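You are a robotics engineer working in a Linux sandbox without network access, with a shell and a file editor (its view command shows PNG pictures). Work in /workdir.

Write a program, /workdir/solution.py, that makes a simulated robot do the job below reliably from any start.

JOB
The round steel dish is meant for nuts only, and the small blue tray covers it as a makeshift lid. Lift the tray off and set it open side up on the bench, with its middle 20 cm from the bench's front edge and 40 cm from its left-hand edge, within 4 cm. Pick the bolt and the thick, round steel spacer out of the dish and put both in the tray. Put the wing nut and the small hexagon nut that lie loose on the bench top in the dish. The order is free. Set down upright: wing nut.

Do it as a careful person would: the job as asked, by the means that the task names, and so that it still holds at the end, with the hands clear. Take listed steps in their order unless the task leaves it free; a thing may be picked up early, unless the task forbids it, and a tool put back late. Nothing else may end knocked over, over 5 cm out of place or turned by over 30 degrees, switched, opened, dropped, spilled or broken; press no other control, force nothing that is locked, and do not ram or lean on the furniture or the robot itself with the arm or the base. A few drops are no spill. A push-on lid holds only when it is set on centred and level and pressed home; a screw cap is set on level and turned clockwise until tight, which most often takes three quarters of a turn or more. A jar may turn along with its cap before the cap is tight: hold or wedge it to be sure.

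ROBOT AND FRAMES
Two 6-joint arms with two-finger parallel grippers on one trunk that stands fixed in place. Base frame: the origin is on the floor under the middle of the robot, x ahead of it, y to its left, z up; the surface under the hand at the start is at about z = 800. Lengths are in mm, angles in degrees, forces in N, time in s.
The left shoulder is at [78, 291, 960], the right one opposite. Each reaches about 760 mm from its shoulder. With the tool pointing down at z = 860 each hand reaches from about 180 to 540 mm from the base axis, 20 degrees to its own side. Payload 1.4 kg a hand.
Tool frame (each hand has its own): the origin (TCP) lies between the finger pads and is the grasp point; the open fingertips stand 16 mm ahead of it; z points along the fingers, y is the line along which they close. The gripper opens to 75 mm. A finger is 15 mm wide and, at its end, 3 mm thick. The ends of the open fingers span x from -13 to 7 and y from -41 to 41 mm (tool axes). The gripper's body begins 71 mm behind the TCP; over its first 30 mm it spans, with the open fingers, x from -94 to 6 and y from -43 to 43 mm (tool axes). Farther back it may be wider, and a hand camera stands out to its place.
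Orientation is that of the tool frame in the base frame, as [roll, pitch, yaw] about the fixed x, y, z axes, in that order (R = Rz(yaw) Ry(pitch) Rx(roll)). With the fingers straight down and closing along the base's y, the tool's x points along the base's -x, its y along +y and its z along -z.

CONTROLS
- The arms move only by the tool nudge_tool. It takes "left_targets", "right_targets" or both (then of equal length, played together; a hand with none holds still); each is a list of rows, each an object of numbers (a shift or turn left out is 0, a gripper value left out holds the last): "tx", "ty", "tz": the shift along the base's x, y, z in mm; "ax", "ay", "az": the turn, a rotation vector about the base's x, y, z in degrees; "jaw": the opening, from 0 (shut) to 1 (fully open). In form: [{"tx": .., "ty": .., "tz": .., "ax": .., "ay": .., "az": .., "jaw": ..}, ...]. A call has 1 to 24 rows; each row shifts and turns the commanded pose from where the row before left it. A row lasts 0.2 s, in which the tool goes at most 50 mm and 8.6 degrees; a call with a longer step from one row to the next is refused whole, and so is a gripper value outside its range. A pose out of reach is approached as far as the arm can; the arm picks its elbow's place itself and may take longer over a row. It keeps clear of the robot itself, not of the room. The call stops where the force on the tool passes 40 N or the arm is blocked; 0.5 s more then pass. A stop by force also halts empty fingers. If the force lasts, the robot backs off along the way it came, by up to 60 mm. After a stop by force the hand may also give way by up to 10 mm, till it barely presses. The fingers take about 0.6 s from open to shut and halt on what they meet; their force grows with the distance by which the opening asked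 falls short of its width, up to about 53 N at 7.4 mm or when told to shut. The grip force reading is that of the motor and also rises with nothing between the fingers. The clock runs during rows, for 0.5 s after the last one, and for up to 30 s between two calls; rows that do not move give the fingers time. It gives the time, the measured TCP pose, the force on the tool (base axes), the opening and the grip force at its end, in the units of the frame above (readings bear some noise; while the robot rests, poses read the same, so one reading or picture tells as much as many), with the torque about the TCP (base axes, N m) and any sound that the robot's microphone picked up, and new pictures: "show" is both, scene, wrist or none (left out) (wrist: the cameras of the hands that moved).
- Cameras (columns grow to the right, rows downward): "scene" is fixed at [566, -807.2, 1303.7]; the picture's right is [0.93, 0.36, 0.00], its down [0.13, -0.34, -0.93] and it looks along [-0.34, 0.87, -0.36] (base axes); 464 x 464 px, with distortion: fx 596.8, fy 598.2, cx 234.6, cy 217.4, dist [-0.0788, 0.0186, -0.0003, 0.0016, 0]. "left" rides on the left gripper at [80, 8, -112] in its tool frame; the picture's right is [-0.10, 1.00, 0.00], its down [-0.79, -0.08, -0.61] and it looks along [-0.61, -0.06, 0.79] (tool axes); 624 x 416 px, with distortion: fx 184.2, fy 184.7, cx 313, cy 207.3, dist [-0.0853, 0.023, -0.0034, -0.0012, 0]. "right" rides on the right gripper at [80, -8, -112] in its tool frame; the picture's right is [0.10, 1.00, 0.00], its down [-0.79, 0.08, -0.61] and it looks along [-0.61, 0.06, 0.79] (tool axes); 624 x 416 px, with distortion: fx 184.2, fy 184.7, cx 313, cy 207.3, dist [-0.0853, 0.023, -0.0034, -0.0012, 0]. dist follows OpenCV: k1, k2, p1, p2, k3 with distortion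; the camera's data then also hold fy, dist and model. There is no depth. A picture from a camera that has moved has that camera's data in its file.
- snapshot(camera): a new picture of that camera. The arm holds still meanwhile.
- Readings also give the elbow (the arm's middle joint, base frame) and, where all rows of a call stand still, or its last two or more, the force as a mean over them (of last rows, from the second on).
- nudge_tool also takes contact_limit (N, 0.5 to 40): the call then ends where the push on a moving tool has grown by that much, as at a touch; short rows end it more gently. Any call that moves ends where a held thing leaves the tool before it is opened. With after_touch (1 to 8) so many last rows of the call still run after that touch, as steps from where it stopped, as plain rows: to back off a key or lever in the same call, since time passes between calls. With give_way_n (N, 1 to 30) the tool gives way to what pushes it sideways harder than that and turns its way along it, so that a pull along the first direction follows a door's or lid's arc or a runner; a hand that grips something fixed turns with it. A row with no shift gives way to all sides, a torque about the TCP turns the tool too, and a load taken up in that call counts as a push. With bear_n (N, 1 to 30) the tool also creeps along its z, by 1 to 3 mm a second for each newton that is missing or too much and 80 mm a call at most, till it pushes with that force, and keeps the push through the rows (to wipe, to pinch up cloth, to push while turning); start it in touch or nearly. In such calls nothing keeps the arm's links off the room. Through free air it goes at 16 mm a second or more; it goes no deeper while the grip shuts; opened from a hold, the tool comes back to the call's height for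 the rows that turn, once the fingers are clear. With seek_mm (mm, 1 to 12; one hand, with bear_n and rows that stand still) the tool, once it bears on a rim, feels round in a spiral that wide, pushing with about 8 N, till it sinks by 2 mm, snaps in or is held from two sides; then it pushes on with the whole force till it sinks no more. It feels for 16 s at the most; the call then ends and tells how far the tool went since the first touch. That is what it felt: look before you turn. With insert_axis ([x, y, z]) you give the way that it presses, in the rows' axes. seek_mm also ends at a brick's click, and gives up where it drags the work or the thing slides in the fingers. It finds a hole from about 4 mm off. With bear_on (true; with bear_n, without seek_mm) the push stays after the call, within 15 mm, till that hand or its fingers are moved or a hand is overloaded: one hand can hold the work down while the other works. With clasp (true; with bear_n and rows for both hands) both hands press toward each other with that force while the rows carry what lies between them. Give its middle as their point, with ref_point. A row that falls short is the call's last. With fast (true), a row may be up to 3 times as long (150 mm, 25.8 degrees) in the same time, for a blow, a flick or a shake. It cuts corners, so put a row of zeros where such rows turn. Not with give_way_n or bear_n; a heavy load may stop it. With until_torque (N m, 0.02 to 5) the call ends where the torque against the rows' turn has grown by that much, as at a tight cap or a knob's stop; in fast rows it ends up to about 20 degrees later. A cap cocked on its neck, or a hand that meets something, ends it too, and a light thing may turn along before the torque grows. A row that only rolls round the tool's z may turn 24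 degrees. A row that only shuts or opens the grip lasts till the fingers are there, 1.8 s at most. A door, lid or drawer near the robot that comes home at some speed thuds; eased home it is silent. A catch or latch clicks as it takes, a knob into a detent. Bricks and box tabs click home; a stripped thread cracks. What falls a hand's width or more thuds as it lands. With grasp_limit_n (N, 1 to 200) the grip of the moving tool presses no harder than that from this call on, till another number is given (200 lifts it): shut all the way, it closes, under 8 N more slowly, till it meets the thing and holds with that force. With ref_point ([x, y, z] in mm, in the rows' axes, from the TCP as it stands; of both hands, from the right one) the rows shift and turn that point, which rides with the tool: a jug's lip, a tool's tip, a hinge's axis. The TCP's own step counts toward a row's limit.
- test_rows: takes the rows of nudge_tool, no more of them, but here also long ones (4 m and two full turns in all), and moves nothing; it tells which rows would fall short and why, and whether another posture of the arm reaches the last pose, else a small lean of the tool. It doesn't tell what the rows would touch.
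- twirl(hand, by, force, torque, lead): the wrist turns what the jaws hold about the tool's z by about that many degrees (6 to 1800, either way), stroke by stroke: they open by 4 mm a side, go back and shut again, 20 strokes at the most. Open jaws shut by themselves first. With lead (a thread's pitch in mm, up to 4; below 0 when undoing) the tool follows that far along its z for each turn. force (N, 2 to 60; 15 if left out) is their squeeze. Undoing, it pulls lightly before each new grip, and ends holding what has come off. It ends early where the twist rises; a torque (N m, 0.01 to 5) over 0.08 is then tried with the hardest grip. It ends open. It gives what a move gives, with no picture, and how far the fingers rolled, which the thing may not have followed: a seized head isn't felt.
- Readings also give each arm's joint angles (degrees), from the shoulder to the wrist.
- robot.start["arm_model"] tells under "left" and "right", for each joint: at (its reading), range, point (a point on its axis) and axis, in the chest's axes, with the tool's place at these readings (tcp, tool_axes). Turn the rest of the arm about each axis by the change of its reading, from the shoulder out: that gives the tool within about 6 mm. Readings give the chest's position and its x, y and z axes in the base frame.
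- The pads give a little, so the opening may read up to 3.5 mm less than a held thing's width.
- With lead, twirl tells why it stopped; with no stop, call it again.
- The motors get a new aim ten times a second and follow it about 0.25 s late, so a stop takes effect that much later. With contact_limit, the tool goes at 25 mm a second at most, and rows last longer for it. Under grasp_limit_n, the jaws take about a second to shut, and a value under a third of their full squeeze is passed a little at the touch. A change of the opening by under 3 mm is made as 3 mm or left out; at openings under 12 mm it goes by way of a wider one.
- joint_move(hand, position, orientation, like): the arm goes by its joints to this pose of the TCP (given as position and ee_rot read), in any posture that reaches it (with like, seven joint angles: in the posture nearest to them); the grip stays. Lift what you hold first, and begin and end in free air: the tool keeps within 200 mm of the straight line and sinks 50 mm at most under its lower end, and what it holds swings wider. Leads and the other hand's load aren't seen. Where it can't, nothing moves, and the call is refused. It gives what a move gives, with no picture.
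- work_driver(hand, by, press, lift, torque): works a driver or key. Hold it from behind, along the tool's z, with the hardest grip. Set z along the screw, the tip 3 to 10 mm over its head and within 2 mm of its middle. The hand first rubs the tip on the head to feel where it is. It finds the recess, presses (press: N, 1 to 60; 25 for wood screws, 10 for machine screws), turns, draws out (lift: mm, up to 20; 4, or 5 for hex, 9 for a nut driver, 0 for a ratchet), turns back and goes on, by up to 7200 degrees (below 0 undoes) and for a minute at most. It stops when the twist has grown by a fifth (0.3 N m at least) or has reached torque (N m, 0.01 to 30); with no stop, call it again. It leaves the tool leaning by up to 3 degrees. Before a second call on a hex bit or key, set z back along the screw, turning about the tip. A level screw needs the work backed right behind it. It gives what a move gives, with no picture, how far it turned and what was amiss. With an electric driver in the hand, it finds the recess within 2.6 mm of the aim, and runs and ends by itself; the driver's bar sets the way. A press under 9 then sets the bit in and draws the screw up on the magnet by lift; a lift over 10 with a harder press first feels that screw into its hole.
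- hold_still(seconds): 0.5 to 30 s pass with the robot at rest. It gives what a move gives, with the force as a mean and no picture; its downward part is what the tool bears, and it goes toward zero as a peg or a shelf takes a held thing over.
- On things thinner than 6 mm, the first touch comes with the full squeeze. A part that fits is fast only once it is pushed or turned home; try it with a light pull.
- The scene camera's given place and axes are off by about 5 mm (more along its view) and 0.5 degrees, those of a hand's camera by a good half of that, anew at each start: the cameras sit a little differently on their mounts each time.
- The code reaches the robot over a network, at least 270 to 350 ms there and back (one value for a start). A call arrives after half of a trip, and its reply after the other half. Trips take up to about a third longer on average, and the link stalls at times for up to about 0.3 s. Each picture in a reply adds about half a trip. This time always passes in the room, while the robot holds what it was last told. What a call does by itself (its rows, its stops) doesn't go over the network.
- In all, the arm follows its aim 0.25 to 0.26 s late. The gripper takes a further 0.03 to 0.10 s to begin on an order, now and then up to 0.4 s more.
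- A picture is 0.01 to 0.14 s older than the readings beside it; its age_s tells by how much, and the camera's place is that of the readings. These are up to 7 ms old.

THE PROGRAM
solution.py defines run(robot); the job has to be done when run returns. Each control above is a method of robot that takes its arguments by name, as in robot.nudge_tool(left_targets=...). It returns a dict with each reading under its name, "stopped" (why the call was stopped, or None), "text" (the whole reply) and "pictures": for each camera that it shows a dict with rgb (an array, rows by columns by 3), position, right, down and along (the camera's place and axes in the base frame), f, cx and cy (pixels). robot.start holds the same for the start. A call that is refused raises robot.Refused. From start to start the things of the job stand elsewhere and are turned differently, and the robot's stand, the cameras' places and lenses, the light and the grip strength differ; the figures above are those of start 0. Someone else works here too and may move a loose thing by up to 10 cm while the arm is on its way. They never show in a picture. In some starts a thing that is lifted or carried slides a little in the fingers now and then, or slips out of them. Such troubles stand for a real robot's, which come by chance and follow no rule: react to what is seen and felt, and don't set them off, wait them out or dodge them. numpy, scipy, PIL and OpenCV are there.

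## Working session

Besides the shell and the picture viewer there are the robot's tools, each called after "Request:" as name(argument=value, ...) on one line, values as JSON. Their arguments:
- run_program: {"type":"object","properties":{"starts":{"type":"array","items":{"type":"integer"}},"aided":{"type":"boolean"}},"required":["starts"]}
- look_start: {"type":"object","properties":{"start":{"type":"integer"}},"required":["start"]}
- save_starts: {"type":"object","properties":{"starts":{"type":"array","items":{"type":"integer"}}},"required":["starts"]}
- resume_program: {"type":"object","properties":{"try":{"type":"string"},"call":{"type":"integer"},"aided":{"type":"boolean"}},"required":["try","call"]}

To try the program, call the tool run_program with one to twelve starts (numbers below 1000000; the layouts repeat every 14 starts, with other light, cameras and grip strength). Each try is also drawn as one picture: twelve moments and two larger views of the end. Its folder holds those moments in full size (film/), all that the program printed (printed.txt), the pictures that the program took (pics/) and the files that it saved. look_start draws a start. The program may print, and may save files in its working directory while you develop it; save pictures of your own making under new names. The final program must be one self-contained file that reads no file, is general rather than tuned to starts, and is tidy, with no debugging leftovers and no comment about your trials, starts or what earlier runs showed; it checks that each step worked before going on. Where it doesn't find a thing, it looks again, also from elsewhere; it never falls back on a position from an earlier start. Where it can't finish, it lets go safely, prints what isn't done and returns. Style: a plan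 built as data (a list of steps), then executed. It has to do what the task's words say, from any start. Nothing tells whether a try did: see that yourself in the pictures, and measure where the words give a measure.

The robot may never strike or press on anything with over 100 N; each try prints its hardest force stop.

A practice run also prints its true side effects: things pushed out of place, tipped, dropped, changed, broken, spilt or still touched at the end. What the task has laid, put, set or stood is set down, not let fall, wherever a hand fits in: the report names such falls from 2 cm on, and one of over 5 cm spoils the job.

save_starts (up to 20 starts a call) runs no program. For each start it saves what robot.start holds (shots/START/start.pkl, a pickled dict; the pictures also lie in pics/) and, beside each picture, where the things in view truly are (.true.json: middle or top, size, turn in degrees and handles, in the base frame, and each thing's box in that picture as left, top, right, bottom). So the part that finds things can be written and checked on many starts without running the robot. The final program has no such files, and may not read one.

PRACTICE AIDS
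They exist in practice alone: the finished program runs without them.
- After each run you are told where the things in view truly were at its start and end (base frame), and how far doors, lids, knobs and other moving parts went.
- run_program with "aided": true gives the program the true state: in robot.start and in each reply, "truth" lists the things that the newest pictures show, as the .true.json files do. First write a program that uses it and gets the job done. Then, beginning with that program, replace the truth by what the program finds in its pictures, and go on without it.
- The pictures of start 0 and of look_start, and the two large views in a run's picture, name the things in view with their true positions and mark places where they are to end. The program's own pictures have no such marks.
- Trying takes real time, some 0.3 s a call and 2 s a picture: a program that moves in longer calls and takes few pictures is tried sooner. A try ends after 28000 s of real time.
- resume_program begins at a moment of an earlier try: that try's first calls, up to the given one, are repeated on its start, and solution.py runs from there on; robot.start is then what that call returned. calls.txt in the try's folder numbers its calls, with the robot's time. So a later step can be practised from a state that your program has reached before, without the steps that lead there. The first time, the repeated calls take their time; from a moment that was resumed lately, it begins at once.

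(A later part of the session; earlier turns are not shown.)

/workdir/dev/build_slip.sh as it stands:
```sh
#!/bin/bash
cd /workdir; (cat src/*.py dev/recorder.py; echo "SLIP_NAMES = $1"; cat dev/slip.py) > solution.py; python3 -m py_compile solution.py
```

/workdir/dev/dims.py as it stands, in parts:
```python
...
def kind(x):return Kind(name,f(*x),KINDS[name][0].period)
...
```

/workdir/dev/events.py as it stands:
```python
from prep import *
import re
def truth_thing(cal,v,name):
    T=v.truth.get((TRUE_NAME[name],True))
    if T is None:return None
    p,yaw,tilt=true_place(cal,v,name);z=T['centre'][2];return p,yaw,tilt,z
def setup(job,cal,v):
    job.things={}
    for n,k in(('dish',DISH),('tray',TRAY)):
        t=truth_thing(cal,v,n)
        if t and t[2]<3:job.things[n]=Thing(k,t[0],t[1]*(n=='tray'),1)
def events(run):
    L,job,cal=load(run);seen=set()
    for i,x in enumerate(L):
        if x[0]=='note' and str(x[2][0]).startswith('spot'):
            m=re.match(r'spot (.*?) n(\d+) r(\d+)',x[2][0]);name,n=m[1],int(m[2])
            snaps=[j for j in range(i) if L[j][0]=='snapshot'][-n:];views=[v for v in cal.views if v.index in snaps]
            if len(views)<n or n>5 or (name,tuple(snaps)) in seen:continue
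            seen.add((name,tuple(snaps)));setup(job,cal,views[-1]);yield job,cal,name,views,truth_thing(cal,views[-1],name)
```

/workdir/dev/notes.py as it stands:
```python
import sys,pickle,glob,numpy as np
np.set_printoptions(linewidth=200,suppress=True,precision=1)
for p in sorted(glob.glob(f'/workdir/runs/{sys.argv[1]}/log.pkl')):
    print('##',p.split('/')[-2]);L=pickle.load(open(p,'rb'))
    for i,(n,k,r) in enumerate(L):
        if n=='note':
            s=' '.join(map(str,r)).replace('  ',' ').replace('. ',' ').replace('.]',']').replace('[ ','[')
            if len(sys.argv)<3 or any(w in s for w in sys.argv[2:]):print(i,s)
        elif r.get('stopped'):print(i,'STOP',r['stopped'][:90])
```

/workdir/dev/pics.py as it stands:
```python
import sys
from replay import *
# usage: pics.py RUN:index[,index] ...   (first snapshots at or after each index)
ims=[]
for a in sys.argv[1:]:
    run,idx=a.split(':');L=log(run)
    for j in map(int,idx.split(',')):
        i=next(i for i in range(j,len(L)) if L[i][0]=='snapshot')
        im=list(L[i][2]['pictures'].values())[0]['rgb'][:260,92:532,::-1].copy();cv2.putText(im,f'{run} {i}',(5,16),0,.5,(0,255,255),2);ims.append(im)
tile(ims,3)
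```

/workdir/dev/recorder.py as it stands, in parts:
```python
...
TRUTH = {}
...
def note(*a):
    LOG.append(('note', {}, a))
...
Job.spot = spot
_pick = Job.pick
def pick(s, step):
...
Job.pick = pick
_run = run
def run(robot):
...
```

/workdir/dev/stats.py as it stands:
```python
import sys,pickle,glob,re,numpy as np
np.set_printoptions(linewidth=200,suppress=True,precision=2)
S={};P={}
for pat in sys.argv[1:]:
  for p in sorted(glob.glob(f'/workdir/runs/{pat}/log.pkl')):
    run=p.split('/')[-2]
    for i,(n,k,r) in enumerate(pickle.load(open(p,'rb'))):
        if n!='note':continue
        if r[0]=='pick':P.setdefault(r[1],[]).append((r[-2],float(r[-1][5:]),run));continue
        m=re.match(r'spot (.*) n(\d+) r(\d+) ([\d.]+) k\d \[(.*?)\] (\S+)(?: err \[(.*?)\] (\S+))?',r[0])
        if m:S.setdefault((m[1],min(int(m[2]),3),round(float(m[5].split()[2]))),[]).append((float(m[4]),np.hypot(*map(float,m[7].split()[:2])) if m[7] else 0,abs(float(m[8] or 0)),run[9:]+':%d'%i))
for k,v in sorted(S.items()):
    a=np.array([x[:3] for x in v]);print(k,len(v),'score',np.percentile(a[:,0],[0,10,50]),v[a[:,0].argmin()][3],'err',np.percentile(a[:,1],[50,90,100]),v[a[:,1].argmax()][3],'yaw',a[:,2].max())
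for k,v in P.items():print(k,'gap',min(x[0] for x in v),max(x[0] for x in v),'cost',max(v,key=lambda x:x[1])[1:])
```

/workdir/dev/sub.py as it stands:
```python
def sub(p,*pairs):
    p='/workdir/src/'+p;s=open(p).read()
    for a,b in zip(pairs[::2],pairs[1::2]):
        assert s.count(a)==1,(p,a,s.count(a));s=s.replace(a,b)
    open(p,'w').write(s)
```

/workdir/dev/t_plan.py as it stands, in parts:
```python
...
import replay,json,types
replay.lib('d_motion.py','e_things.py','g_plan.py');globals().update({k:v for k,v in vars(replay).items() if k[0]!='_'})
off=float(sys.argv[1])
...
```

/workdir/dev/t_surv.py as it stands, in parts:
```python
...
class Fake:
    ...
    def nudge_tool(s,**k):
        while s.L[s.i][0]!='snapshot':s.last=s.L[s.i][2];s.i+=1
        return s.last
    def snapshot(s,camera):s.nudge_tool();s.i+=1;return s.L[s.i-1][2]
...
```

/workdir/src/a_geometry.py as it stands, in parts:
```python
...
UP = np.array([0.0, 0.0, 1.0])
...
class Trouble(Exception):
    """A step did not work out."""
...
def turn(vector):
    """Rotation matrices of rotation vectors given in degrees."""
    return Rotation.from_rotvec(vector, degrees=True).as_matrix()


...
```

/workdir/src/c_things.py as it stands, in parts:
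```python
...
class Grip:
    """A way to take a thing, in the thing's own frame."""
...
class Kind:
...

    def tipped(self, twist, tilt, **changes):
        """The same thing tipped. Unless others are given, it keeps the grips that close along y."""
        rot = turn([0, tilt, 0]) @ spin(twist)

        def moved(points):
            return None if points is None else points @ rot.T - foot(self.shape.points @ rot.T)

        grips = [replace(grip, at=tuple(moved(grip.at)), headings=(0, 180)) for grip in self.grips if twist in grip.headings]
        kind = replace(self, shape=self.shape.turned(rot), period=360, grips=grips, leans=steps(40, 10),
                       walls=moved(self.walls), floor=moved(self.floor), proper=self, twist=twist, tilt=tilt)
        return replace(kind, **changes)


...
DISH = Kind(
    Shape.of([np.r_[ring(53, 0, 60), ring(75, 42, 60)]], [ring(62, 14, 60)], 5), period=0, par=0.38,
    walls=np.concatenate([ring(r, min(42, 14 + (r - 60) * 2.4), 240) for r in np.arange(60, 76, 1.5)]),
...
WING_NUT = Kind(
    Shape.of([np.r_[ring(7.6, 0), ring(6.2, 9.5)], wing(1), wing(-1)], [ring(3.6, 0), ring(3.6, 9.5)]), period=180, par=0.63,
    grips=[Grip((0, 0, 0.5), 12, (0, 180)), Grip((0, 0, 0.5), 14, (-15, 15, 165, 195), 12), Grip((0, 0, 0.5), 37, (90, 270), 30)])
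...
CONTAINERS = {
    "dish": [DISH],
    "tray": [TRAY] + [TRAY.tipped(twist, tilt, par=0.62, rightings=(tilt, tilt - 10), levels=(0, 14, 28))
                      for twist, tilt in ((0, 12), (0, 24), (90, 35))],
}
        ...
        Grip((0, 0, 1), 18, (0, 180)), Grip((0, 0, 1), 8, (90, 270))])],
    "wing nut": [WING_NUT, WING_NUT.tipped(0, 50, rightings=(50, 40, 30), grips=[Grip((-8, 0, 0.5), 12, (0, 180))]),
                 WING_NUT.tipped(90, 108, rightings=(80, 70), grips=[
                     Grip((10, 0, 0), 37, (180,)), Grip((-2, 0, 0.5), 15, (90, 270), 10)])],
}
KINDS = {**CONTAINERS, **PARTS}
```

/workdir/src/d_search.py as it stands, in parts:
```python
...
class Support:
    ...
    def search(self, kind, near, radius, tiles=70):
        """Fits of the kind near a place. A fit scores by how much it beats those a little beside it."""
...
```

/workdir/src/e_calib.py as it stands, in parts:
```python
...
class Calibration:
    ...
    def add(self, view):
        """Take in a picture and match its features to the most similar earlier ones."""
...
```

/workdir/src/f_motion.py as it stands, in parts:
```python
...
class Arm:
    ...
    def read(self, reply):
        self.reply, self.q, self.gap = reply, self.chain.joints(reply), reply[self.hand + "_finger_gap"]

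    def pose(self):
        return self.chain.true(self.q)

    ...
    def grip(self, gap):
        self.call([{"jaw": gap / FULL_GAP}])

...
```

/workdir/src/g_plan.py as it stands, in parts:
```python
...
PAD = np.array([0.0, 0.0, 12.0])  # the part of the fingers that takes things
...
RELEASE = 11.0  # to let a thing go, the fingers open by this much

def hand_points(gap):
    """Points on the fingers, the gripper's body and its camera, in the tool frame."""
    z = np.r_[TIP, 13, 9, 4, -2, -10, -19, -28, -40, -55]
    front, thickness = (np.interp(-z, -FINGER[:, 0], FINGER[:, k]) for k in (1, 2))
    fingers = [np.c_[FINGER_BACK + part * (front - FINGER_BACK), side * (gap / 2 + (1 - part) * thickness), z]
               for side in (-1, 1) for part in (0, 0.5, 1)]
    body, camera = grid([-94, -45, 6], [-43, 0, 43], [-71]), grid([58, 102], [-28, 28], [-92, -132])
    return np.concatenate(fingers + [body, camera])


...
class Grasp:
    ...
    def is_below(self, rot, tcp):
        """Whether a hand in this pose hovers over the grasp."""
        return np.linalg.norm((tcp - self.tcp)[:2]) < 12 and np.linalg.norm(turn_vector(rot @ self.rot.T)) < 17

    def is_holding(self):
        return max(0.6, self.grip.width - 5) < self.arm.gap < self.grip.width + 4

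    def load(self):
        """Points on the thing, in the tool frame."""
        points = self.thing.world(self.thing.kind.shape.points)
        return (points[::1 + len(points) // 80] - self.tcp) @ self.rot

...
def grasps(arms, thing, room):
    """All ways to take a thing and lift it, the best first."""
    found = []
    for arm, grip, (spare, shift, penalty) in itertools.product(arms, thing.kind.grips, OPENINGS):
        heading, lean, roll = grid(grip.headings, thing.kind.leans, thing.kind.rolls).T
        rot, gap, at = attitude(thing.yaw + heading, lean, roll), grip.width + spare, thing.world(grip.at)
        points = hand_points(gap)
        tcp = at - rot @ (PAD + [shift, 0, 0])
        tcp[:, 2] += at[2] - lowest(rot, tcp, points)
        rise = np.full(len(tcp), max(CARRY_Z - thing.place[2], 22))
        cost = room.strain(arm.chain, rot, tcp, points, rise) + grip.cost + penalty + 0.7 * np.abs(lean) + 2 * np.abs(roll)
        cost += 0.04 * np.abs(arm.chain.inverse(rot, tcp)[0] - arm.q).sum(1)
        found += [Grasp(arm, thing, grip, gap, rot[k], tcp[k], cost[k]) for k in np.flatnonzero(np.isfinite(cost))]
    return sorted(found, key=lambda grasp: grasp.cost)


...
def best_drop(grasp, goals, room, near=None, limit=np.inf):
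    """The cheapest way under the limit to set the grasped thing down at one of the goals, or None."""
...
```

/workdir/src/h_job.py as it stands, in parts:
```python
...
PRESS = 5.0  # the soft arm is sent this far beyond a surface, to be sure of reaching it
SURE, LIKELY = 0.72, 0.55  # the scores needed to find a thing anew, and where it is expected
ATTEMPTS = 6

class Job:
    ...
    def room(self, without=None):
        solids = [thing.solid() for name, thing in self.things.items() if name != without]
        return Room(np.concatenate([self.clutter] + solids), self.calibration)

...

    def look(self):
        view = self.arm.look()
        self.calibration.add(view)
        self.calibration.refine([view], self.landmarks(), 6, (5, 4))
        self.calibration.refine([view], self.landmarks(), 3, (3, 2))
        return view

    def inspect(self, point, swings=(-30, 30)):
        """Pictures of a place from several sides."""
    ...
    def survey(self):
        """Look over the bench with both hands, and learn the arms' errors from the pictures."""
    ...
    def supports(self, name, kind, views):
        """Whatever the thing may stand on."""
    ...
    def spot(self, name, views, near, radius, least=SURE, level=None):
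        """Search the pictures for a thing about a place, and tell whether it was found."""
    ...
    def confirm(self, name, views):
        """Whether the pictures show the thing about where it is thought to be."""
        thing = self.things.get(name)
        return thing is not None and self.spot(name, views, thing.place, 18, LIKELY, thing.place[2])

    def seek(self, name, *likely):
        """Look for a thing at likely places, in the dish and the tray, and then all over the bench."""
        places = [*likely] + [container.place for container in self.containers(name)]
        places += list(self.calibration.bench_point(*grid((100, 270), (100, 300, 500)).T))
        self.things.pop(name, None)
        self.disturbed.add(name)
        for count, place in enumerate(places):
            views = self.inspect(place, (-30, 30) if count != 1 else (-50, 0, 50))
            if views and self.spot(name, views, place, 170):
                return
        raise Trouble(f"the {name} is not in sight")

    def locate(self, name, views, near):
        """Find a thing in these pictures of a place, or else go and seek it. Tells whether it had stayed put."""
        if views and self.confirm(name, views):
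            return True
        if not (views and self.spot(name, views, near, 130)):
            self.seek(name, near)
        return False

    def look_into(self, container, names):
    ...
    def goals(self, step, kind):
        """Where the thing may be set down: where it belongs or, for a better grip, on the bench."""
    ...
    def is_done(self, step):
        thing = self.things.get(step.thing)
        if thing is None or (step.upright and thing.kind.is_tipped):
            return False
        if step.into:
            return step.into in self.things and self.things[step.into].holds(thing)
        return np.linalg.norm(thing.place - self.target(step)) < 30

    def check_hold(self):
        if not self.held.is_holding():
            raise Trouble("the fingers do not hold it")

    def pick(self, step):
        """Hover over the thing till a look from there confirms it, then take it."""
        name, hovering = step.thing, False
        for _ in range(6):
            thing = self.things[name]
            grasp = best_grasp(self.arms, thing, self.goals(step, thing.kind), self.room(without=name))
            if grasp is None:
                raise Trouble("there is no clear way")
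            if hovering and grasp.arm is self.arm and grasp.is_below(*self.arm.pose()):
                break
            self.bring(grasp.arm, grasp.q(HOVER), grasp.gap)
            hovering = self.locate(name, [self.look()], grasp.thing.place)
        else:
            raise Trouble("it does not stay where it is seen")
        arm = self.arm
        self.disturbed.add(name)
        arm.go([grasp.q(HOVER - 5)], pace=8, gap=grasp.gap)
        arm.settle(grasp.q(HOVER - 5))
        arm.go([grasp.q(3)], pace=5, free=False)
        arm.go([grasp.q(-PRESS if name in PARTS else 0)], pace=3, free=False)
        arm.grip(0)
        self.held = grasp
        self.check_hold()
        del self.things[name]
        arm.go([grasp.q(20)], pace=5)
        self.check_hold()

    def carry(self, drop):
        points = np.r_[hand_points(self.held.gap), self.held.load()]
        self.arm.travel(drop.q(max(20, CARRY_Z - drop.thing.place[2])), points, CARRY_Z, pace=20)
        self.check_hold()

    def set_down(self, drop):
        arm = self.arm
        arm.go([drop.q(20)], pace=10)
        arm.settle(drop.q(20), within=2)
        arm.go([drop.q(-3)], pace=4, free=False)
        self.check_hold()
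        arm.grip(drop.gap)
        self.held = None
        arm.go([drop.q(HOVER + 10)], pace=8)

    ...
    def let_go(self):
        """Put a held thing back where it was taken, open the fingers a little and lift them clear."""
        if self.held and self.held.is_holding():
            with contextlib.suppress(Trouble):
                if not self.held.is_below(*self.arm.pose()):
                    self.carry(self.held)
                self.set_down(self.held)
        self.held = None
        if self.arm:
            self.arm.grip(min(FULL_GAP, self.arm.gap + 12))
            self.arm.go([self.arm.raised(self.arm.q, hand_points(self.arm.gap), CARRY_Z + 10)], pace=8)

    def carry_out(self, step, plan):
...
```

```bash
cd /workdir/dev && export OMP_NUM_THREADS=1 OPENBLAS_NUM_THREADS=1 && python3 notes.py 017_start70 'spacer' 'tray' | cut -c1-130 | awk '$1>250' | sed -n '1,24p';  python3 notes.py 017_start73 'spacer' | cut -c1-130 | sed -n '6,26p'
```

```text
251 pick spacer right [75 0 0] (0, 0, 2) open 42 gap 20.2 cost 0
252 SLIP spacer 9
254 LANDED spacer {'centre': [398.0, -118.0, 814.0], 'yaw': -139.0, 'tilt': 90, 'foot_top_z': [804.0, 825.0]}
261 spot spacer n2 r170 0.87 k1 [397 -119 804] 131 err [0.8 0.7 -0.5] -89 tilt 90 2.0s
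264 spot spacer n1 r18 0.65 k1 [397 -118 804] 128 err [0.9 1.2 -0.5] 87 tilt 90 0.4s
270 pick spacer right [38 0 0] (0, 0, 3) open 35 gap 17.2 cost 20
273 spot tray n1 r18 NOT near [390 -93 800] 0.1s
274 spot tray n1 r130 0.97 k0 [361 -92 842] 27 err [-0.3 1.4 -7 ] -1 tilt 0 0.5s
277 spot tray n1 r18 NOT near [361 -92 842] 0.1s
278 spot tray n1 r130 NOT near [361 -92 842] 0.5s
284 spot spacer n1 r18 NOT near [340 -103 846] 0.1s
285 spot spacer n1 r130 NOT near [340 -103 846] 0.6s
290 spot spacer n2 r170 NOT near [340 -103 846] 1.4s
297 spot spacer n3 r170 NOT near [353 69 800] 1.9s
302 spot spacer n2 r170 NOT near [361 -92 842] 1.6s
307 spot spacer n2 r170 NOT near [292 210 800] 1.0s
312 spot spacer n2 r170 NOT near [289 10 800] 1.9s
317 spot spacer n2 r170 NOT near [287 -190 800] 1.2s
323 spot spacer n2 r170 NOT near [462 208 800] 1.1s
328 spot spacer n2 r170 NOT near [459  8 800] 1.2s
334 spot spacer n2 r170 NOT near [457 -192 800] 1.1s
341 spot spacer n2 r170 NOT near [496 -156 800] 0.9s
348 spot spacer n3 r170 NOT near [397 -119 804] 1.6s
353 spot spacer n2 r170 0.79 k1 [361 -65 800] 36 err [38.6 39.4 0 ] -1 tilt 90 1.5s
127 LANDED spacer {'centre': [511.0, -32.0, 811.0], 'yaw': 31.0, 'tilt': 90, 'foot_top_z': [796.0, 826.0]}
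134 spot spacer n2 r170 1.09 k1 [512 -31 800] 123 err [1.1 -1.7 4 ] -88 tilt 90 2.2s
137 spot spacer n1 r18 NOT near [512 -31 800] 0.1s
138 spot spacer n1 r130 NOT near [512 -31 800] 0.8s
143 spot spacer n2 r170 1.09 k1 [512 -31 800] 122 err [0.7 -1.5 4 ] -89 tilt 90 1.9s
146 spot spacer n1 r18 NOT near [512 -31 800] 0.1s
147 spot spacer n1 r130 NOT near [512 -31 800] 1.0s
152 spot spacer n2 r170 1.06 k1 [512 -31 800] 122 err [0.2 -1.8 4 ] -89 tilt 90 2.0s
155 spot spacer n1 r18 NOT near [512 -31 800] 0.1s
156 spot spacer n1 r130 NOT near [512 -31 800] 0.9s
161 spot spacer n2 r170 1.04 k1 [512 -31 800] 122 err [0.6 -1.4 4 ] -89 tilt 90 2.1s
165 spot spacer n1 r18 NOT near [512 -31 800] 0.1s
166 spot spacer n1 r130 NOT near [512 -31 800] 0.9s
171 spot spacer n2 r170 1.05 k1 [512 -31 800] 119 err [0.7 -1.6 4 ] 88 tilt 90 2.1s
175 spot spacer n1 r18 NOT near [512 -31 800] 0.1s
176 spot spacer n1 r130 NOT near [512 -31 800] 0.8s
181 spot spacer n2 r170 1.10 k1 [512 -31 800] 122 err [0.3 -1.9 4 ] -89 tilt 90 1.9s
184 spot spacer n1 r18 NOT near [512 -31 800] 0.1s
185 spot spacer n1 r130 NOT near [512 -31 800] 0.9s
190 spot spacer n2 r170 1.14 k1 [512 -31 800] 122 err [0.4 -1.4 4 ] -89 tilt 90 2.2s
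197 spot spacer n2 r170 1.11 k1 [513 -31 800] 122 err [1 -1 4] -89 tilt 90 2.3s
```

```bash
cd /workdir/dev && export OMP_NUM_THREADS=1 OPENBLAS_NUM_THREADS=1 && python3 pics.py 017_start71:84,87,151,154 017_start75:102,108; (for s in 68 69 70 71; do python3 prep.py 017_start$s; done >/tmp/p1 2>&1 & for s in 72 73 74 75; do python3 prep.py 017_start$s; done >/tmp/p2 2>&1; wait); cat /tmp/p1 /tmp/p2
```

```text
017_start68 24.209951400756836
017_start69 32.45656752586365
017_start70 36.287989139556885
017_start71 35.376516580581665
017_start72 31.00680661201477
017_start73 34.28308057785034
017_start74 37.392887592315674
017_start75 33.975971937179565
```

View /workdir/view/sheet.png

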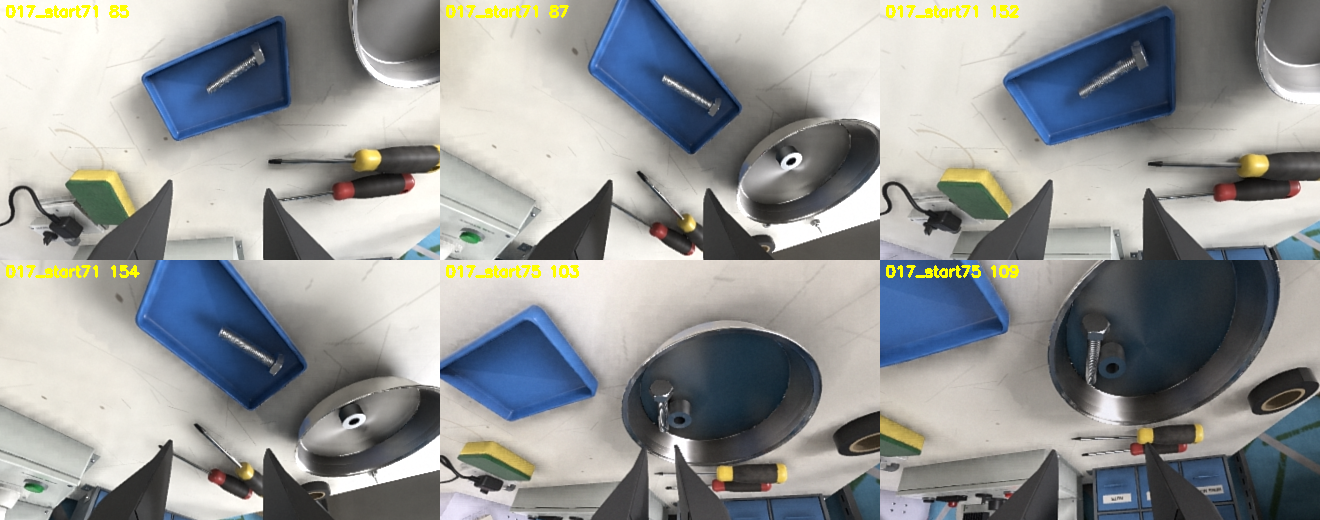

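```bash
cd /workdir/dev && export OMP_NUM_THREADS=1 OPENBLAS_NUM_THREADS=1 && python3 notes.py 017_start71 tray | head -8 | cut -c1-130; cat > /tmp/d1.py <<'EOF'
from events import *
L,job,cal=load('017_start71')
for idx in ((85,87),(152,154)):
    V=[v for v in cal.views if v.index in idx];setup(job,cal,V[-1]);t=truth_thing(cal,V[-1],'bolt');print(t,job.things['tray'].place)
    for k in KINDS['bolt']:
        for s in job.supports('bolt',k,V):
            inc=s.includes
            f=s.search(k,t[0],60);print(k.tilt,s.z,[(round(x.score,2),(x.place-t[0]).round(),round(x.yaw)) for x in f if x.score>.3])
EOF
PYTHONPATH=. python3 /tmp/d1.py
```

```text
## 017_start71
41 spot tray n12 r450 1.05 k0 [417 -30 842] 90 err [-0.9 1  0 ] -0 tilt 0 2.7s
46 spot tray n1 r18 1.05 k0 [417 -29 842] 90 err [-0.1 0.3 0 ] -0 tilt 0 0.1s
54 pick tray right [90 0 0] (np.int64(0), 33.5, 6) open 23 gap 1.8 cost 0
61 spot tray n1 r18 0.98 k0 [488 -189 800] 90 err [0.1 -0.9 0 ] -0 tilt 0 0.1s
355 spot tray n2 r18 0.99 k0 [480 -197 800] 99 err [-0.4 -1.5 0 ] 0 tilt 0 0.1s
419 spot tray n2 r18 0.99 k0 [481 -196 800] 99 err [0 -1.4 0 ] 0 tilt 0 0.1sTraceback (most recent call last):
  File "/tmp/d1.py", line 1, in <module>
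    from events import *
  File "/workdir/dev/events.py", line 1, in <module>
    from prep import *
  File "/workdir/dev/prep.py", line 3, in <module>
    from replay import *
  File "/workdir/dev/replay.py", line 4, in <module>
    lib(*sorted(f for f in os.listdir('/workdir/src') if f.endswith('.py')))
    ~~~^^^^^^^^^^^^^^^^^^^^^^^^^^^^^^^^^^^^^^^^^^^^^^^^^^^^^^^^^^^^^^^^^^^^^
  File "/workdir/dev/replay.py", line 3, in lib
    src=''.join(open('/workdir/src/'+f).read() for f in files);exec(compile(src,'lib','exec'),globals())
                                                               ~~~~^^^^^^^^^^^^^^^^^^^^^^^^^^^^^^^^^^^^^
  File "lib", line 6, in <module>
    TRUE_NAME={'tray':'fuse tray','dish':'steel parts dish','bolt':'bolt','spacer':'steel spacer','hexagon nut':'nut','wing nut':'wing nut'}
    ^^^^^^^^^^
ModuleNotFoundError: No module named 'cv2'
```

```bash
cd /workdir/dev && export OMP_NUM_THREADS=1 OPENBLAS_NUM_THREADS=1 && PYTHONPATH=.:$PYTHONPATH python3 /tmp/d1.py; python3 stats.py '017_*' | grep -E "dish|tray"
```

```text
(array([ 466.59, -179.19,  797.  ]), np.float64(-70.92129048071494), 60, 811.0) [ 480.61 -194.17  800.  ]
0.0 800.0 []
0.0 814.0 []
0.0 803.5 [(np.float64(1.06), array([ 4., -2.,  6.]), 115), (np.float64(0.56), array([ 7., -7.,  6.]), 293)]
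-22 800.0 []
-22 814.0 []
-22 803.5 [(np.float64(0.66), array([ 3., -2.,  6.]), 117)]
22 800.0 []
22 814.0 []
22 803.5 [(np.float64(0.56), array([ 3., -2.,  6.]), 111)]
(array([ 466.59, -179.19,  797.  ]), np.float64(-70.92129048071494), 60, 811.0) [ 480.61 -194.17  800.  ]
0.0 800.0 []
0.0 814.0 []
0.0 803.5 [(np.float64(1.05), array([ 3., -2.,  6.]), 112)]
-22 800.0 []
-22 814.0 []
-22 803.5 [(np.float64(0.69), array([ 1., -3.,  6.]), 119)]
22 800.0 []
22 814.0 []
22 803.5 [(np.float64(0.61), array([-0., -3.,  6.]), 104)]
('dish', 1, 800) 17 score [0.94 1.12 1.7 ] 72:598 err [1.84 3.32 3.98] 72:437 yaw 0.0
('dish', 2, 800) 30 score [1.35 1.43 1.9 ] 75:65 err [1.37 2.68 9.31] 75:65 yaw 0.0
('tray', 1, 800) 24 score [0.61 0.89 1.02] 70:496 err [2.13 4.   5.7 ] 68:61 yaw 1.0
('tray', 1, 842) 10 score [0.73 0.87 1.02] 70:553 err [1.56 4.57 4.6 ] 75:46 yaw 1.0
('tray', 2, 800) 19 score [0.89 0.96 1.  ] 70:905 err [1.4  1.57 5.07] 68:247 yaw 1.0
('tray', 2, 814) 1 score [0.73 0.73 0.73] 70:1140 err [12.15 12.15 12.15] 70:1140 yaw 2.0
('tray', 3, 842) 8 score [0.89 0.95 1.04] 72:41 err [1.58 4.38 9.22] 69:41 yaw 1.0
tray gap 1.6 2.1 cost (21.0, '017_start69')
```

```bash
cd /workdir && python3 - <<'EOF'
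import pickle
L=pickle.load(open('runs/017_start75/log.pkl','rb'));n=0
for i,(k,a,r) in enumerate(L):
    if k not in('note','start'):n+=1
    if 401<i<407 or 416<i<422:print(i,n,k,str(a)[:80] if k!='note' else r[0])
EOF
sed -n '1,3p;325,332p' runs/017_start75/calls.txt | cut -c1-150
cat > solution.py <<'EOF'
import cv2, numpy as np
def run(robot):
    ims=[]
    def snap():
        r=robot.snapshot(camera='left');ims.append(cv2.resize(r['pictures']['left']['rgb'][110:210,243:383,::-1],None,fx=3,fy=3,interpolation=cv2.INTER_CUBIC))
        print([(t['centre'],t['yaw'],t['tilt']) for t in r.get('truth',[]) if t['name']=='wing nut'])
    snap()
    for g in (40,35,30,22,0):
        r=robot.nudge_tool(left_targets=[{'jaw':g/75}]);print(g,r['left_finger_gap'],r['left_gripper_force']);snap()
    cv2.imwrite('close.png',np.vstack([np.hstack(ims[:3]),np.hstack(ims[3:])]))
EOF
```

```text
402 318 nudge_tool {'left_targets': [{'tx': 1.983097566570791, 'ty': -1.1467164899493412, 'tz': -0.
403 319 nudge_tool {'left_targets': [{'tx': -0.42185004355349065, 'ty': 0.353300770143818, 'tz': -4
404 320 nudge_tool {'left_targets': [{'tx': 0.4187400625371538, 'ty': 0.2610203175417496, 'tz': -2.
405 321 nudge_tool {'left_targets': [{'jaw': 0.0}]}
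406 321 note pick
417 330 nudge_tool {'left_targets': [{'tx': -0.5655258073786626, 'ty': 0.12665955075163993, 'tz': -
418 331 nudge_tool {'left_targets': [{'tx': -0.11744225019918986, 'ty': 0.30176091915990355, 'tz': 
419 332 nudge_tool {'left_targets': [{'tx': -0.4515965613352364, 'ty': -0.2417576836023727, 'tz': -
420 333 nudge_tool {'left_targets': [{'jaw': 0.0}]}
421 333 note pick
1 2.9 s nudge_tool
2 5.8 s nudge_tool
3 8.4 s nudge_tool
325 989.2 s snapshot
326 993.4 s nudge_tool
327 993.7 s snapshot
328 1007.3 s nudge_tool
329 1007.6 s snapshot
330 1011.8 s nudge_tool
331 1014.1 s nudge_tool
332 1015.5 s nudge_tool
```

Request:
resume_program(try="017_start75", call=332, aided=true)

```text
start 75: the program ran to its end; ended at 1024 s after 11 calls; force stops 0; side effects: wing nut1 tipped; wing nut1 is still touched; nut was let fall 4 cm into its place; picture: runs/018_start75/film.png
truly, at the start (base frame, mm): fuse tray middle [512.0, 20.0, 850.0], turned -90.0 degrees; workbench top top [500.0, -40.0, 800.0], turned -90.0 degrees; fuse tray top [512.0, 20.0, 845.0], turned -90.0 degrees; steel spacer middle [512.0, -10.0, 821.0], turned -90.0 degrees; wing nut middle [432.0, 167.0, 810.0], turned -31.0 degrees; nut middle [493.0, 187.0, 804.0], turned -149.0 degrees; steel parts dish middle [512.0, 20.0, 821.0], turned -90.0 degrees; sponge middle [550.0, -350.0, 816.0]; insulating tape middle [612.0, 190.0, 809.0], turned -90.0 degrees; flat screwdriver middle [677.0, 10.0, 815.0], turned -94.0 degrees; mains lead plug middle [583.0, -450.0, 825.0], turned -90.0 degrees
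truly, at the end (base frame, mm): fuse tray middle [441.0, -138.0, 808.0], turned -90.0 degrees; workbench top top [500.0, -40.0, 800.0], turned -90.0 degrees; bolt middle [485.0, -29.0, 823.0], turned -30.0 degrees; fuse tray top [441.0, -138.0, 803.0], turned -90.0 degrees; steel spacer middle [440.0, -162.0, 811.0], turned -120.0 degrees; wing nut middle [334.0, -6.0, 806.0], turned -28.0 degrees; nut dish top [504.0, 15.0, 814.0], turned -107.0 degrees; steel parts dish middle [504.0, 15.0, 821.0], turned -107.0 degrees; sponge middle [550.0, -350.0, 816.0]; mains lead plug middle [583.0, -450.0, 825.0], turned -90.0 degrees; insulating tape middle [612.0, 190.0, 809.0], turned -90.0 degrees; flat screwdriver middle [677.0, 10.0, 815.0], turned -94.0 degrees; bench socket knob middle [620.0, -525.0, 832.0], turned to 45.0 degrees (shut -45.0, open 45.0); cross screwdriver middle [732.0, 0.0, 815.0], turned -82.0 degrees; mains lead connector middle [528.0, -756.0, 810.0], turned 0.0 degrees
truly, parts that move: third spare breaker switch turns from 0 (shut) to 76 (open) degrees: -0 at the start, -0 to -0 on the way, -0 at the end; second spare breaker switch turns from 0 (shut) to 76 (open) degrees: -0 at the start, -0 to -0 on the way, -0 at the end; bench socket knob turns from -45 (shut) to 45 (open) degrees: 45 at the start, 45 to 45 on the way, 45 at the end; fan start button slides from 0 (shut) to 4 (open) mm: -0 at the start, -0 to -0 on the way, -0 at the end; top left parts cabinet drawer slides from 0 (shut) to 125 (open) mm: 0 at the start, 0 to 0 on the way, 0 at the end; fan stop button slides from 0 (shut) to 4 (open) mm: -0 at the start, -0 to -0 on the way, -0 at the end; heater dial turns from 0 (shut) to 270 (open) degrees: 0 at the start, 0 to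 0 on the way, 0 at the end; bottom middle parts cabinet drawer slides from 0 (shut) to 125 (open) mm: 0 at the start, 0 to 0 on the way, 0 at the end
[([325.0, -3.0, 806.0], -2.0, 90)]
40 40.0 0.7
[([325.0, -3.0, 806.0], -2.0, 90)]
35 35.0 0.0
[([325.0, -3.0, 806.0], -3.0, 91)]
30 29.9 0.2
[([325.0, -5.0, 806.0], -9.0, 90)]
22 22.1 0.1
[([329.0, -5.0, 806.0], -20.0, 90)]
0 6.2 58.0
[([334.0, -6.0, 806.0], -28.0, 95)]
```

View /workdir/runs/018_start75/close.png

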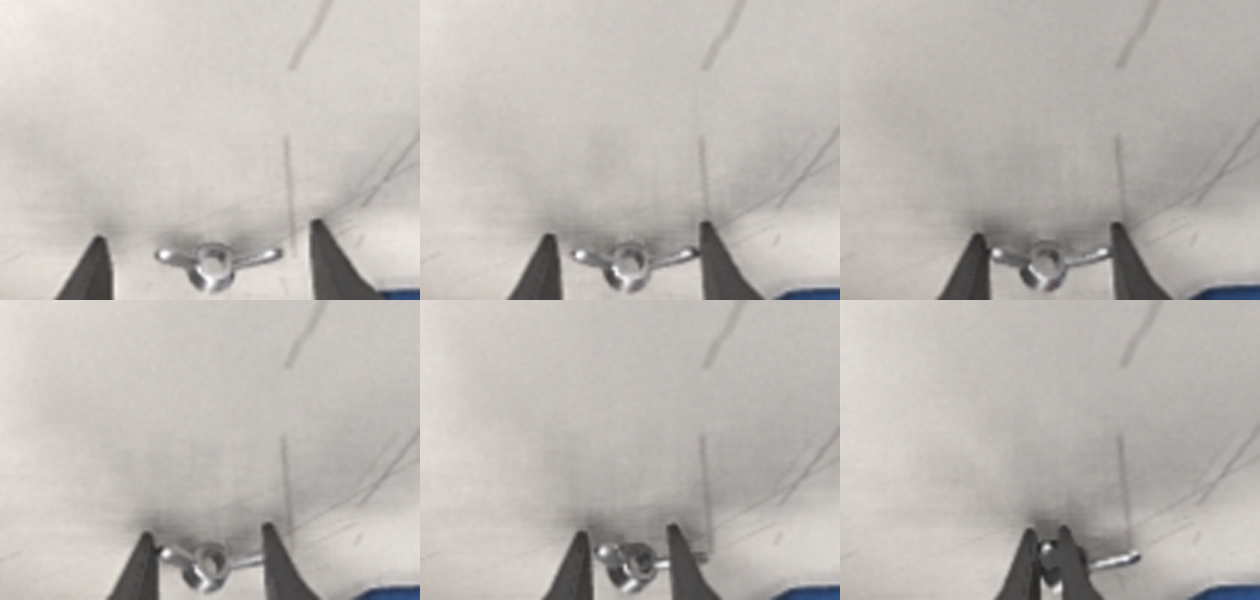

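```bash
cd /workdir/dev && export OMP_NUM_THREADS=1 OPENBLAS_NUM_THREADS=1 && cat > /tmp/edit2.py <<'EOF'
from sub import sub
sub('c_things.py',
'period=0, par=0.38','period=0, par=0.55',
'''    def tipped(self, twist''','''    def fits(self, gap):
        """Whether fingers that read this opening may be holding the thing."""
        return any(grip.width - 5 < gap < grip.width + 4 for grip in self.grips)

    def tipped(self, twist''',
'''    "wing nut": [WING_NUT, WING_NUT.tipped(0, 50, rightings=(50, 40, 30), grips=[Grip((-8, 0, 0.5), 12, (0, 180))]),
                 WING_NUT.tipped(90, 108, rightings=(80, 70), grips=[
                     Grip((10, 0, 0), 37, (180,)), Grip((-2, 0, 0.5), 15, (90, 270), 10)])],
''','''    "wing nut": [WING_NUT, WING_NUT.tipped(0, 50, rightings=(50, 40, 30), grips=[Grip((-8, 0, 0.5), 12, (0, 180))])]
    + [WING_NUT.tipped(90, tilt, rightings=rightings, grips=[Grip((5, 0, 0), 37, (180,)), Grip((-2, 0, 0.5), 15, (90, 270), 10)])
       for tilt, rightings in ((90, (80, 70, 60)), (110, (85, 80)))],
''')
sub('g_plan.py',
'''    def is_holding(self):
        return max(0.6, self.grip.width - 5) < self.arm.gap < self.grip.width + 4

''','',
'''def hand_points(gap):
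    """Points on the fingers, the gripper's body and its camera, in the tool frame."""
''','''def hand_points(*gaps):
    """Points on the fingers at these openings, the gripper's body and its camera, in the tool frame."""
''',
'''               for side in (-1, 1) for part in (0, 0.5, 1)]''','''               for gap in gaps for side in (-1, 1) for part in (0, 0.5, 1)]''',
'''        points = hand_points(gap)
        tcp = at - rot @ (PAD''','''        points = hand_points(gap, gap - spare / 2, grip.width)
        tcp = at - rot @ (PAD''')
sub('f_motion.py',
'''    def look(self):''','''    def is_holding(self):
        """Whether the shut fingers have something between them."""
        return self.gap > 0.6

    def look(self):''')
sub('h_job.py',
'''SURE, LIKELY = 0.72, 0.55  # the scores needed to find a thing anew, and where it is expected
''','''CERTAIN, SURE, LIKELY = 0.88, 0.72, 0.55  # the scores that end a search, that find a thing anew and that confirm it
''',
'''        self.things.pop(name, None)
        self.disturbed.add(name)
        for count, place in enumerate(places):
            views = self.inspect(place, (-30, 30) if count != 1 else (-50, 0, 50))
            if views and self.spot(name, views, place, 170):
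                return
        raise Trouble(f"the {name} is not in sight")
''','''        self.things.pop(name, None)
        self.disturbed.add(name)
        found = []
        for count, place in enumerate(places):
            views = self.inspect(place, (-30, 30) if count != 1 else (-50, 0, 50))
            for container in CONTAINERS.keys() - {name}:
                self.confirm(container, views)
            if views and self.spot(name, views, place, 170):
                found.append(self.things[name])
                if found[-1].score > CERTAIN:
                    break
                del self.things[name]
        if not found:
            raise Trouble(f"the {name} is not in sight")
        self.things[name] = max(found, key=lambda thing: thing.score)
''',
'''        return thing is not None and self.spot(''','''        return thing is not None and bool(views) and self.spot(''',
'''        if views and self.confirm(name, views):''','''        if self.confirm(name, views):''',
'''        if not self.held.is_holding():
            raise Trouble("the fingers do not hold it")
''','''        if not self.arm.is_holding():
            raise Trouble("it is not in the fingers")
''',
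'''        """Hover over the thing till a look from there confirms it, then take it."""
        name, hovering = step.thing, False
''','''        """Hover over the thing till a look from there, or from all round, confirms it. Then take it."""
        name, hovering, is_certain = step.thing, False, False
''',
'''            hovering = self.locate(name, [self.look()], grasp.thing.place)
''','''            if is_certain:
                break
            hovering = self.locate(name, [self.look()], thing.place)
            seen = self.things[name]
            is_certain = not hovering and seen.score > CERTAIN and np.linalg.norm(seen.place - thing.place) < 6
''',
'''        self.held = grasp
        self.check_hold()
        del self.things[name]
''','''        self.held = grasp
        if not (arm.is_holding() and thing.kind.fits(arm.gap)):
            raise Trouble("the fingers did not get it")
        del self.things[name]
''',
'''        arm.grip(drop.gap)
''','''        arm.grip(arm.gap + RELEASE + 2)
''',
'''        if self.held and self.held.is_holding():
            with contextlib.suppress(Trouble):
                if not self.held.is_below(*self.arm.pose()):
                    self.carry(self.held)
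                self.set_down(self.held)
''','''        if self.held and self.arm.is_holding():
            with contextlib.suppress(Trouble):
                if not self.held.is_below(*self.arm.pose()):
                    self.carry(self.held)
                self.set_down(self.held)
''' )
EOF
PYTHONPATH=.:$PYTHONPATH python3 /tmp/edit2.py; sed -n '/def pick/,/def carry_out/p' ../src/h_job.py; python3 -c "
import pickle
L=pickle.load(open('../runs/017_start75/log.pkl','rb'))
print([t for t in L[0][2]['truth'] if t['name']=='wing nut'])"
```

```text
    def pick(self, step):
        """Hover over the thing till a look from there, or from all round, confirms it. Then take it."""
        name, hovering, is_certain = step.thing, False, False
        for _ in range(6):
            thing = self.things[name]
            grasp = best_grasp(self.arms, thing, self.goals(step, thing.kind), self.room(without=name))
            if grasp is None:
                raise Trouble("there is no clear way")
            if hovering and grasp.arm is self.arm and grasp.is_below(*self.arm.pose()):
                break
            self.bring(grasp.arm, grasp.q(HOVER), grasp.gap)
            if is_certain:
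                break
            hovering = self.locate(name, [self.look()], thing.place)
            seen = self.things[name]
            is_certain = not hovering and seen.score > CERTAIN and np.linalg.norm(seen.place - thing.place) < 6
        else:
            raise Trouble("it does not stay where it is seen")
        arm = self.arm
        self.disturbed.add(name)
        arm.go([grasp.q(HOVER - 5)], pace=8, gap=grasp.gap)
        arm.settle(grasp.q(HOVER - 5))
        arm.go([grasp.q(3)], pace=5, free=False)
        arm.go([grasp.q(-PRESS if name in PARTS else 0)], pace=3, free=False)
        arm.grip(0)
        self.held = grasp
        if not (arm.is_holding() and thing.kind.fits(arm.gap)):
            raise Trouble("the fingers did not get it")
        del self.things[name]
        arm.go([grasp.q(20)], pace=5)
        self.check_hold()

    def carry(self, drop):
        points = np.r_[hand_points(self.held.gap), self.held.load()]
        self.arm.travel(drop.q(max(20, CARRY_Z - drop.thing.place[2])), points, CARRY_Z, pace=20)
        self.check_hold()

    def set_down(self, drop):
        arm = self.arm
        arm.go([drop.q(20)], pace=10)
        arm.settle(drop.q(20), within=2)
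        arm.go([drop.q(-3)], pace=4, free=False)
        self.check_hold()
        arm.grip(arm.gap + RELEASE + 2)
        self.held = None
        arm.go([drop.q(HOVER + 10)], pace=8)

    def place(self, step):
        """Carry the held thing over its spot, look once more, set it down and see that it is there."""
        drop = None
        for _ in range(3):
            new = best_drop(self.held, self.goals(step, self.held.thing.kind), self.room(), drop)
            if new is None:
                raise Trouble("there is no room for it")
            settled, drop = drop is not None and np.linalg.norm(new.tcp - drop.tcp) < 12, new
            if settled:
                break
            self.carry(drop)
            if step.into:
                views = [self.look()]
                if not self.confirm(step.into, views):
                    self.spot(step.into, views, self.target(step), 130)
        self.set_down(drop)
        self.things[step.thing] = drop.thing
        self.locate(step.thing, [self.look()], drop.thing.place)

    def let_go(self):
        """Put a held thing back where it was taken, open the fingers a little and lift them clear."""
        if self.held and self.arm.is_holding():
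            with contextlib.suppress(Trouble):
                if not self.held.is_below(*self.arm.pose()):
                    self.carry(self.held)
                self.set_down(self.held)
        self.held = None
        if self.arm:
            self.arm.grip(min(FULL_GAP, self.arm.gap + 12))
            self.arm.go([self.arm.raised(self.arm.q, hand_points(self.arm.gap), CARRY_Z + 10)], pace=8)

    def carry_out(self, step, plan):
[{'name': 'wing nut', 'centre': [432.0, 167.0, 810.0], 'size': [38.0, 12.0, 19.0], 'yaw': -31.0, 'tilt': 0, 'foot_top_z': [800.0, 819.0]}]
```

```bash
cd /workdir/dev && export OMP_NUM_THREADS=1 OPENBLAS_NUM_THREADS=1 && python3 - <<'EOF'
from sub import sub
sub('h_job.py',
'''        self.held = grasp
        if not (arm.is_holding() and thing.kind.fits(arm.gap)):
            raise Trouble("the fingers did not get it")
''','''        if not (arm.is_holding() and thing.kind.fits(arm.gap)):
            raise Trouble("the fingers did not get it")
        self.held = grasp
''')
s=open('recorder.py').read()
a=s.index('_pick = Job.pick');b=s.index('_run = run')
s=s[:a]+'''LAST = []
_best_grasp = best_grasp
def best_grasp(*a):
    LAST[:] = [_best_grasp(*a)]; return LAST[0]
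def ypr(g): return (Rotation.from_matrix(g.rot @ np.diag([-1, 1, -1.])).as_euler('ZYX', degrees=True) * [1, -1, 1]).round()
_pick = Job.pick
def pick(s, step):
    why = ''
    try: _pick(s, step)
    except Trouble as t: why = 'FAIL ' + str(t)[:40]; raise
    finally:
        g = LAST[0]
        if g: note('pick', step.thing, g.arm.hand, ypr(g), f'k{KINDS[step.thing].index(g.thing.kind)}', np.array(g.grip.at), why, 'open', g.gap, 'gap', g.arm.gap, 'cost %.0f' % g.cost)
        else: note('nopick', step.thing, why)
Job.pick = pick
_set_down = Job.set_down
def set_down(s, d):
    name = next(n for n, ks in KINDS.items() if d.thing.kind in ks)
    note('down', name, ypr(d), f'k{KINDS[name].index(d.thing.kind)}', d.thing.place.round(), 'gap', s.arm.gap, 'cost %.0f' % d.cost); _set_down(s, d)
Job.set_down = set_down
'''+s[b:]
open('recorder.py','w').write(s)
EOF
cat > wing_only.py <<'EOF'


def work(s, plan):
    s.survey(); s.carry_out(plan[0], plan); step = plan[-1]
    rng = np.random.default_rng(int(abs(s.arm.q).sum() * 1e4))
    for n in range(4):
        s.pick(step); g = s.held
        goal = s.goals(step, WING_NUT)[n % 2]; goal.costs = rng.uniform(0, 60, len(goal.costs))
        tcp = g.thing.place + 22 * UP
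        for sign in (1, -1):
            r = turn(50 * sign * g.rot[:, 0])
            d = best_drop(replace(g, rot=r @ g.rot, tcp=tcp + r @ (g.tcp - g.thing.place)), [goal], s.room())
            if d: break
        s.carry(d); s.set_down(d); s.seek('wing nut', d.thing.place)
        note('LANDED wing nut', TRUTH['wing nut', True]['centre'], TRUTH['wing nut', True]['tilt'])
        s.carry_out(step, plan)
        note('RESULT wing nut', TRUTH['wing nut', True]['centre'], TRUTH['wing nut', True]['tilt'])
        if not s.is_done(step): break
Job.work = work
EOF
cd ..; cat src/*.py dev/recorder.py dev/wing_only.py > solution.py; python3 -m py_compile solution.py
```

```text
(no output)
```

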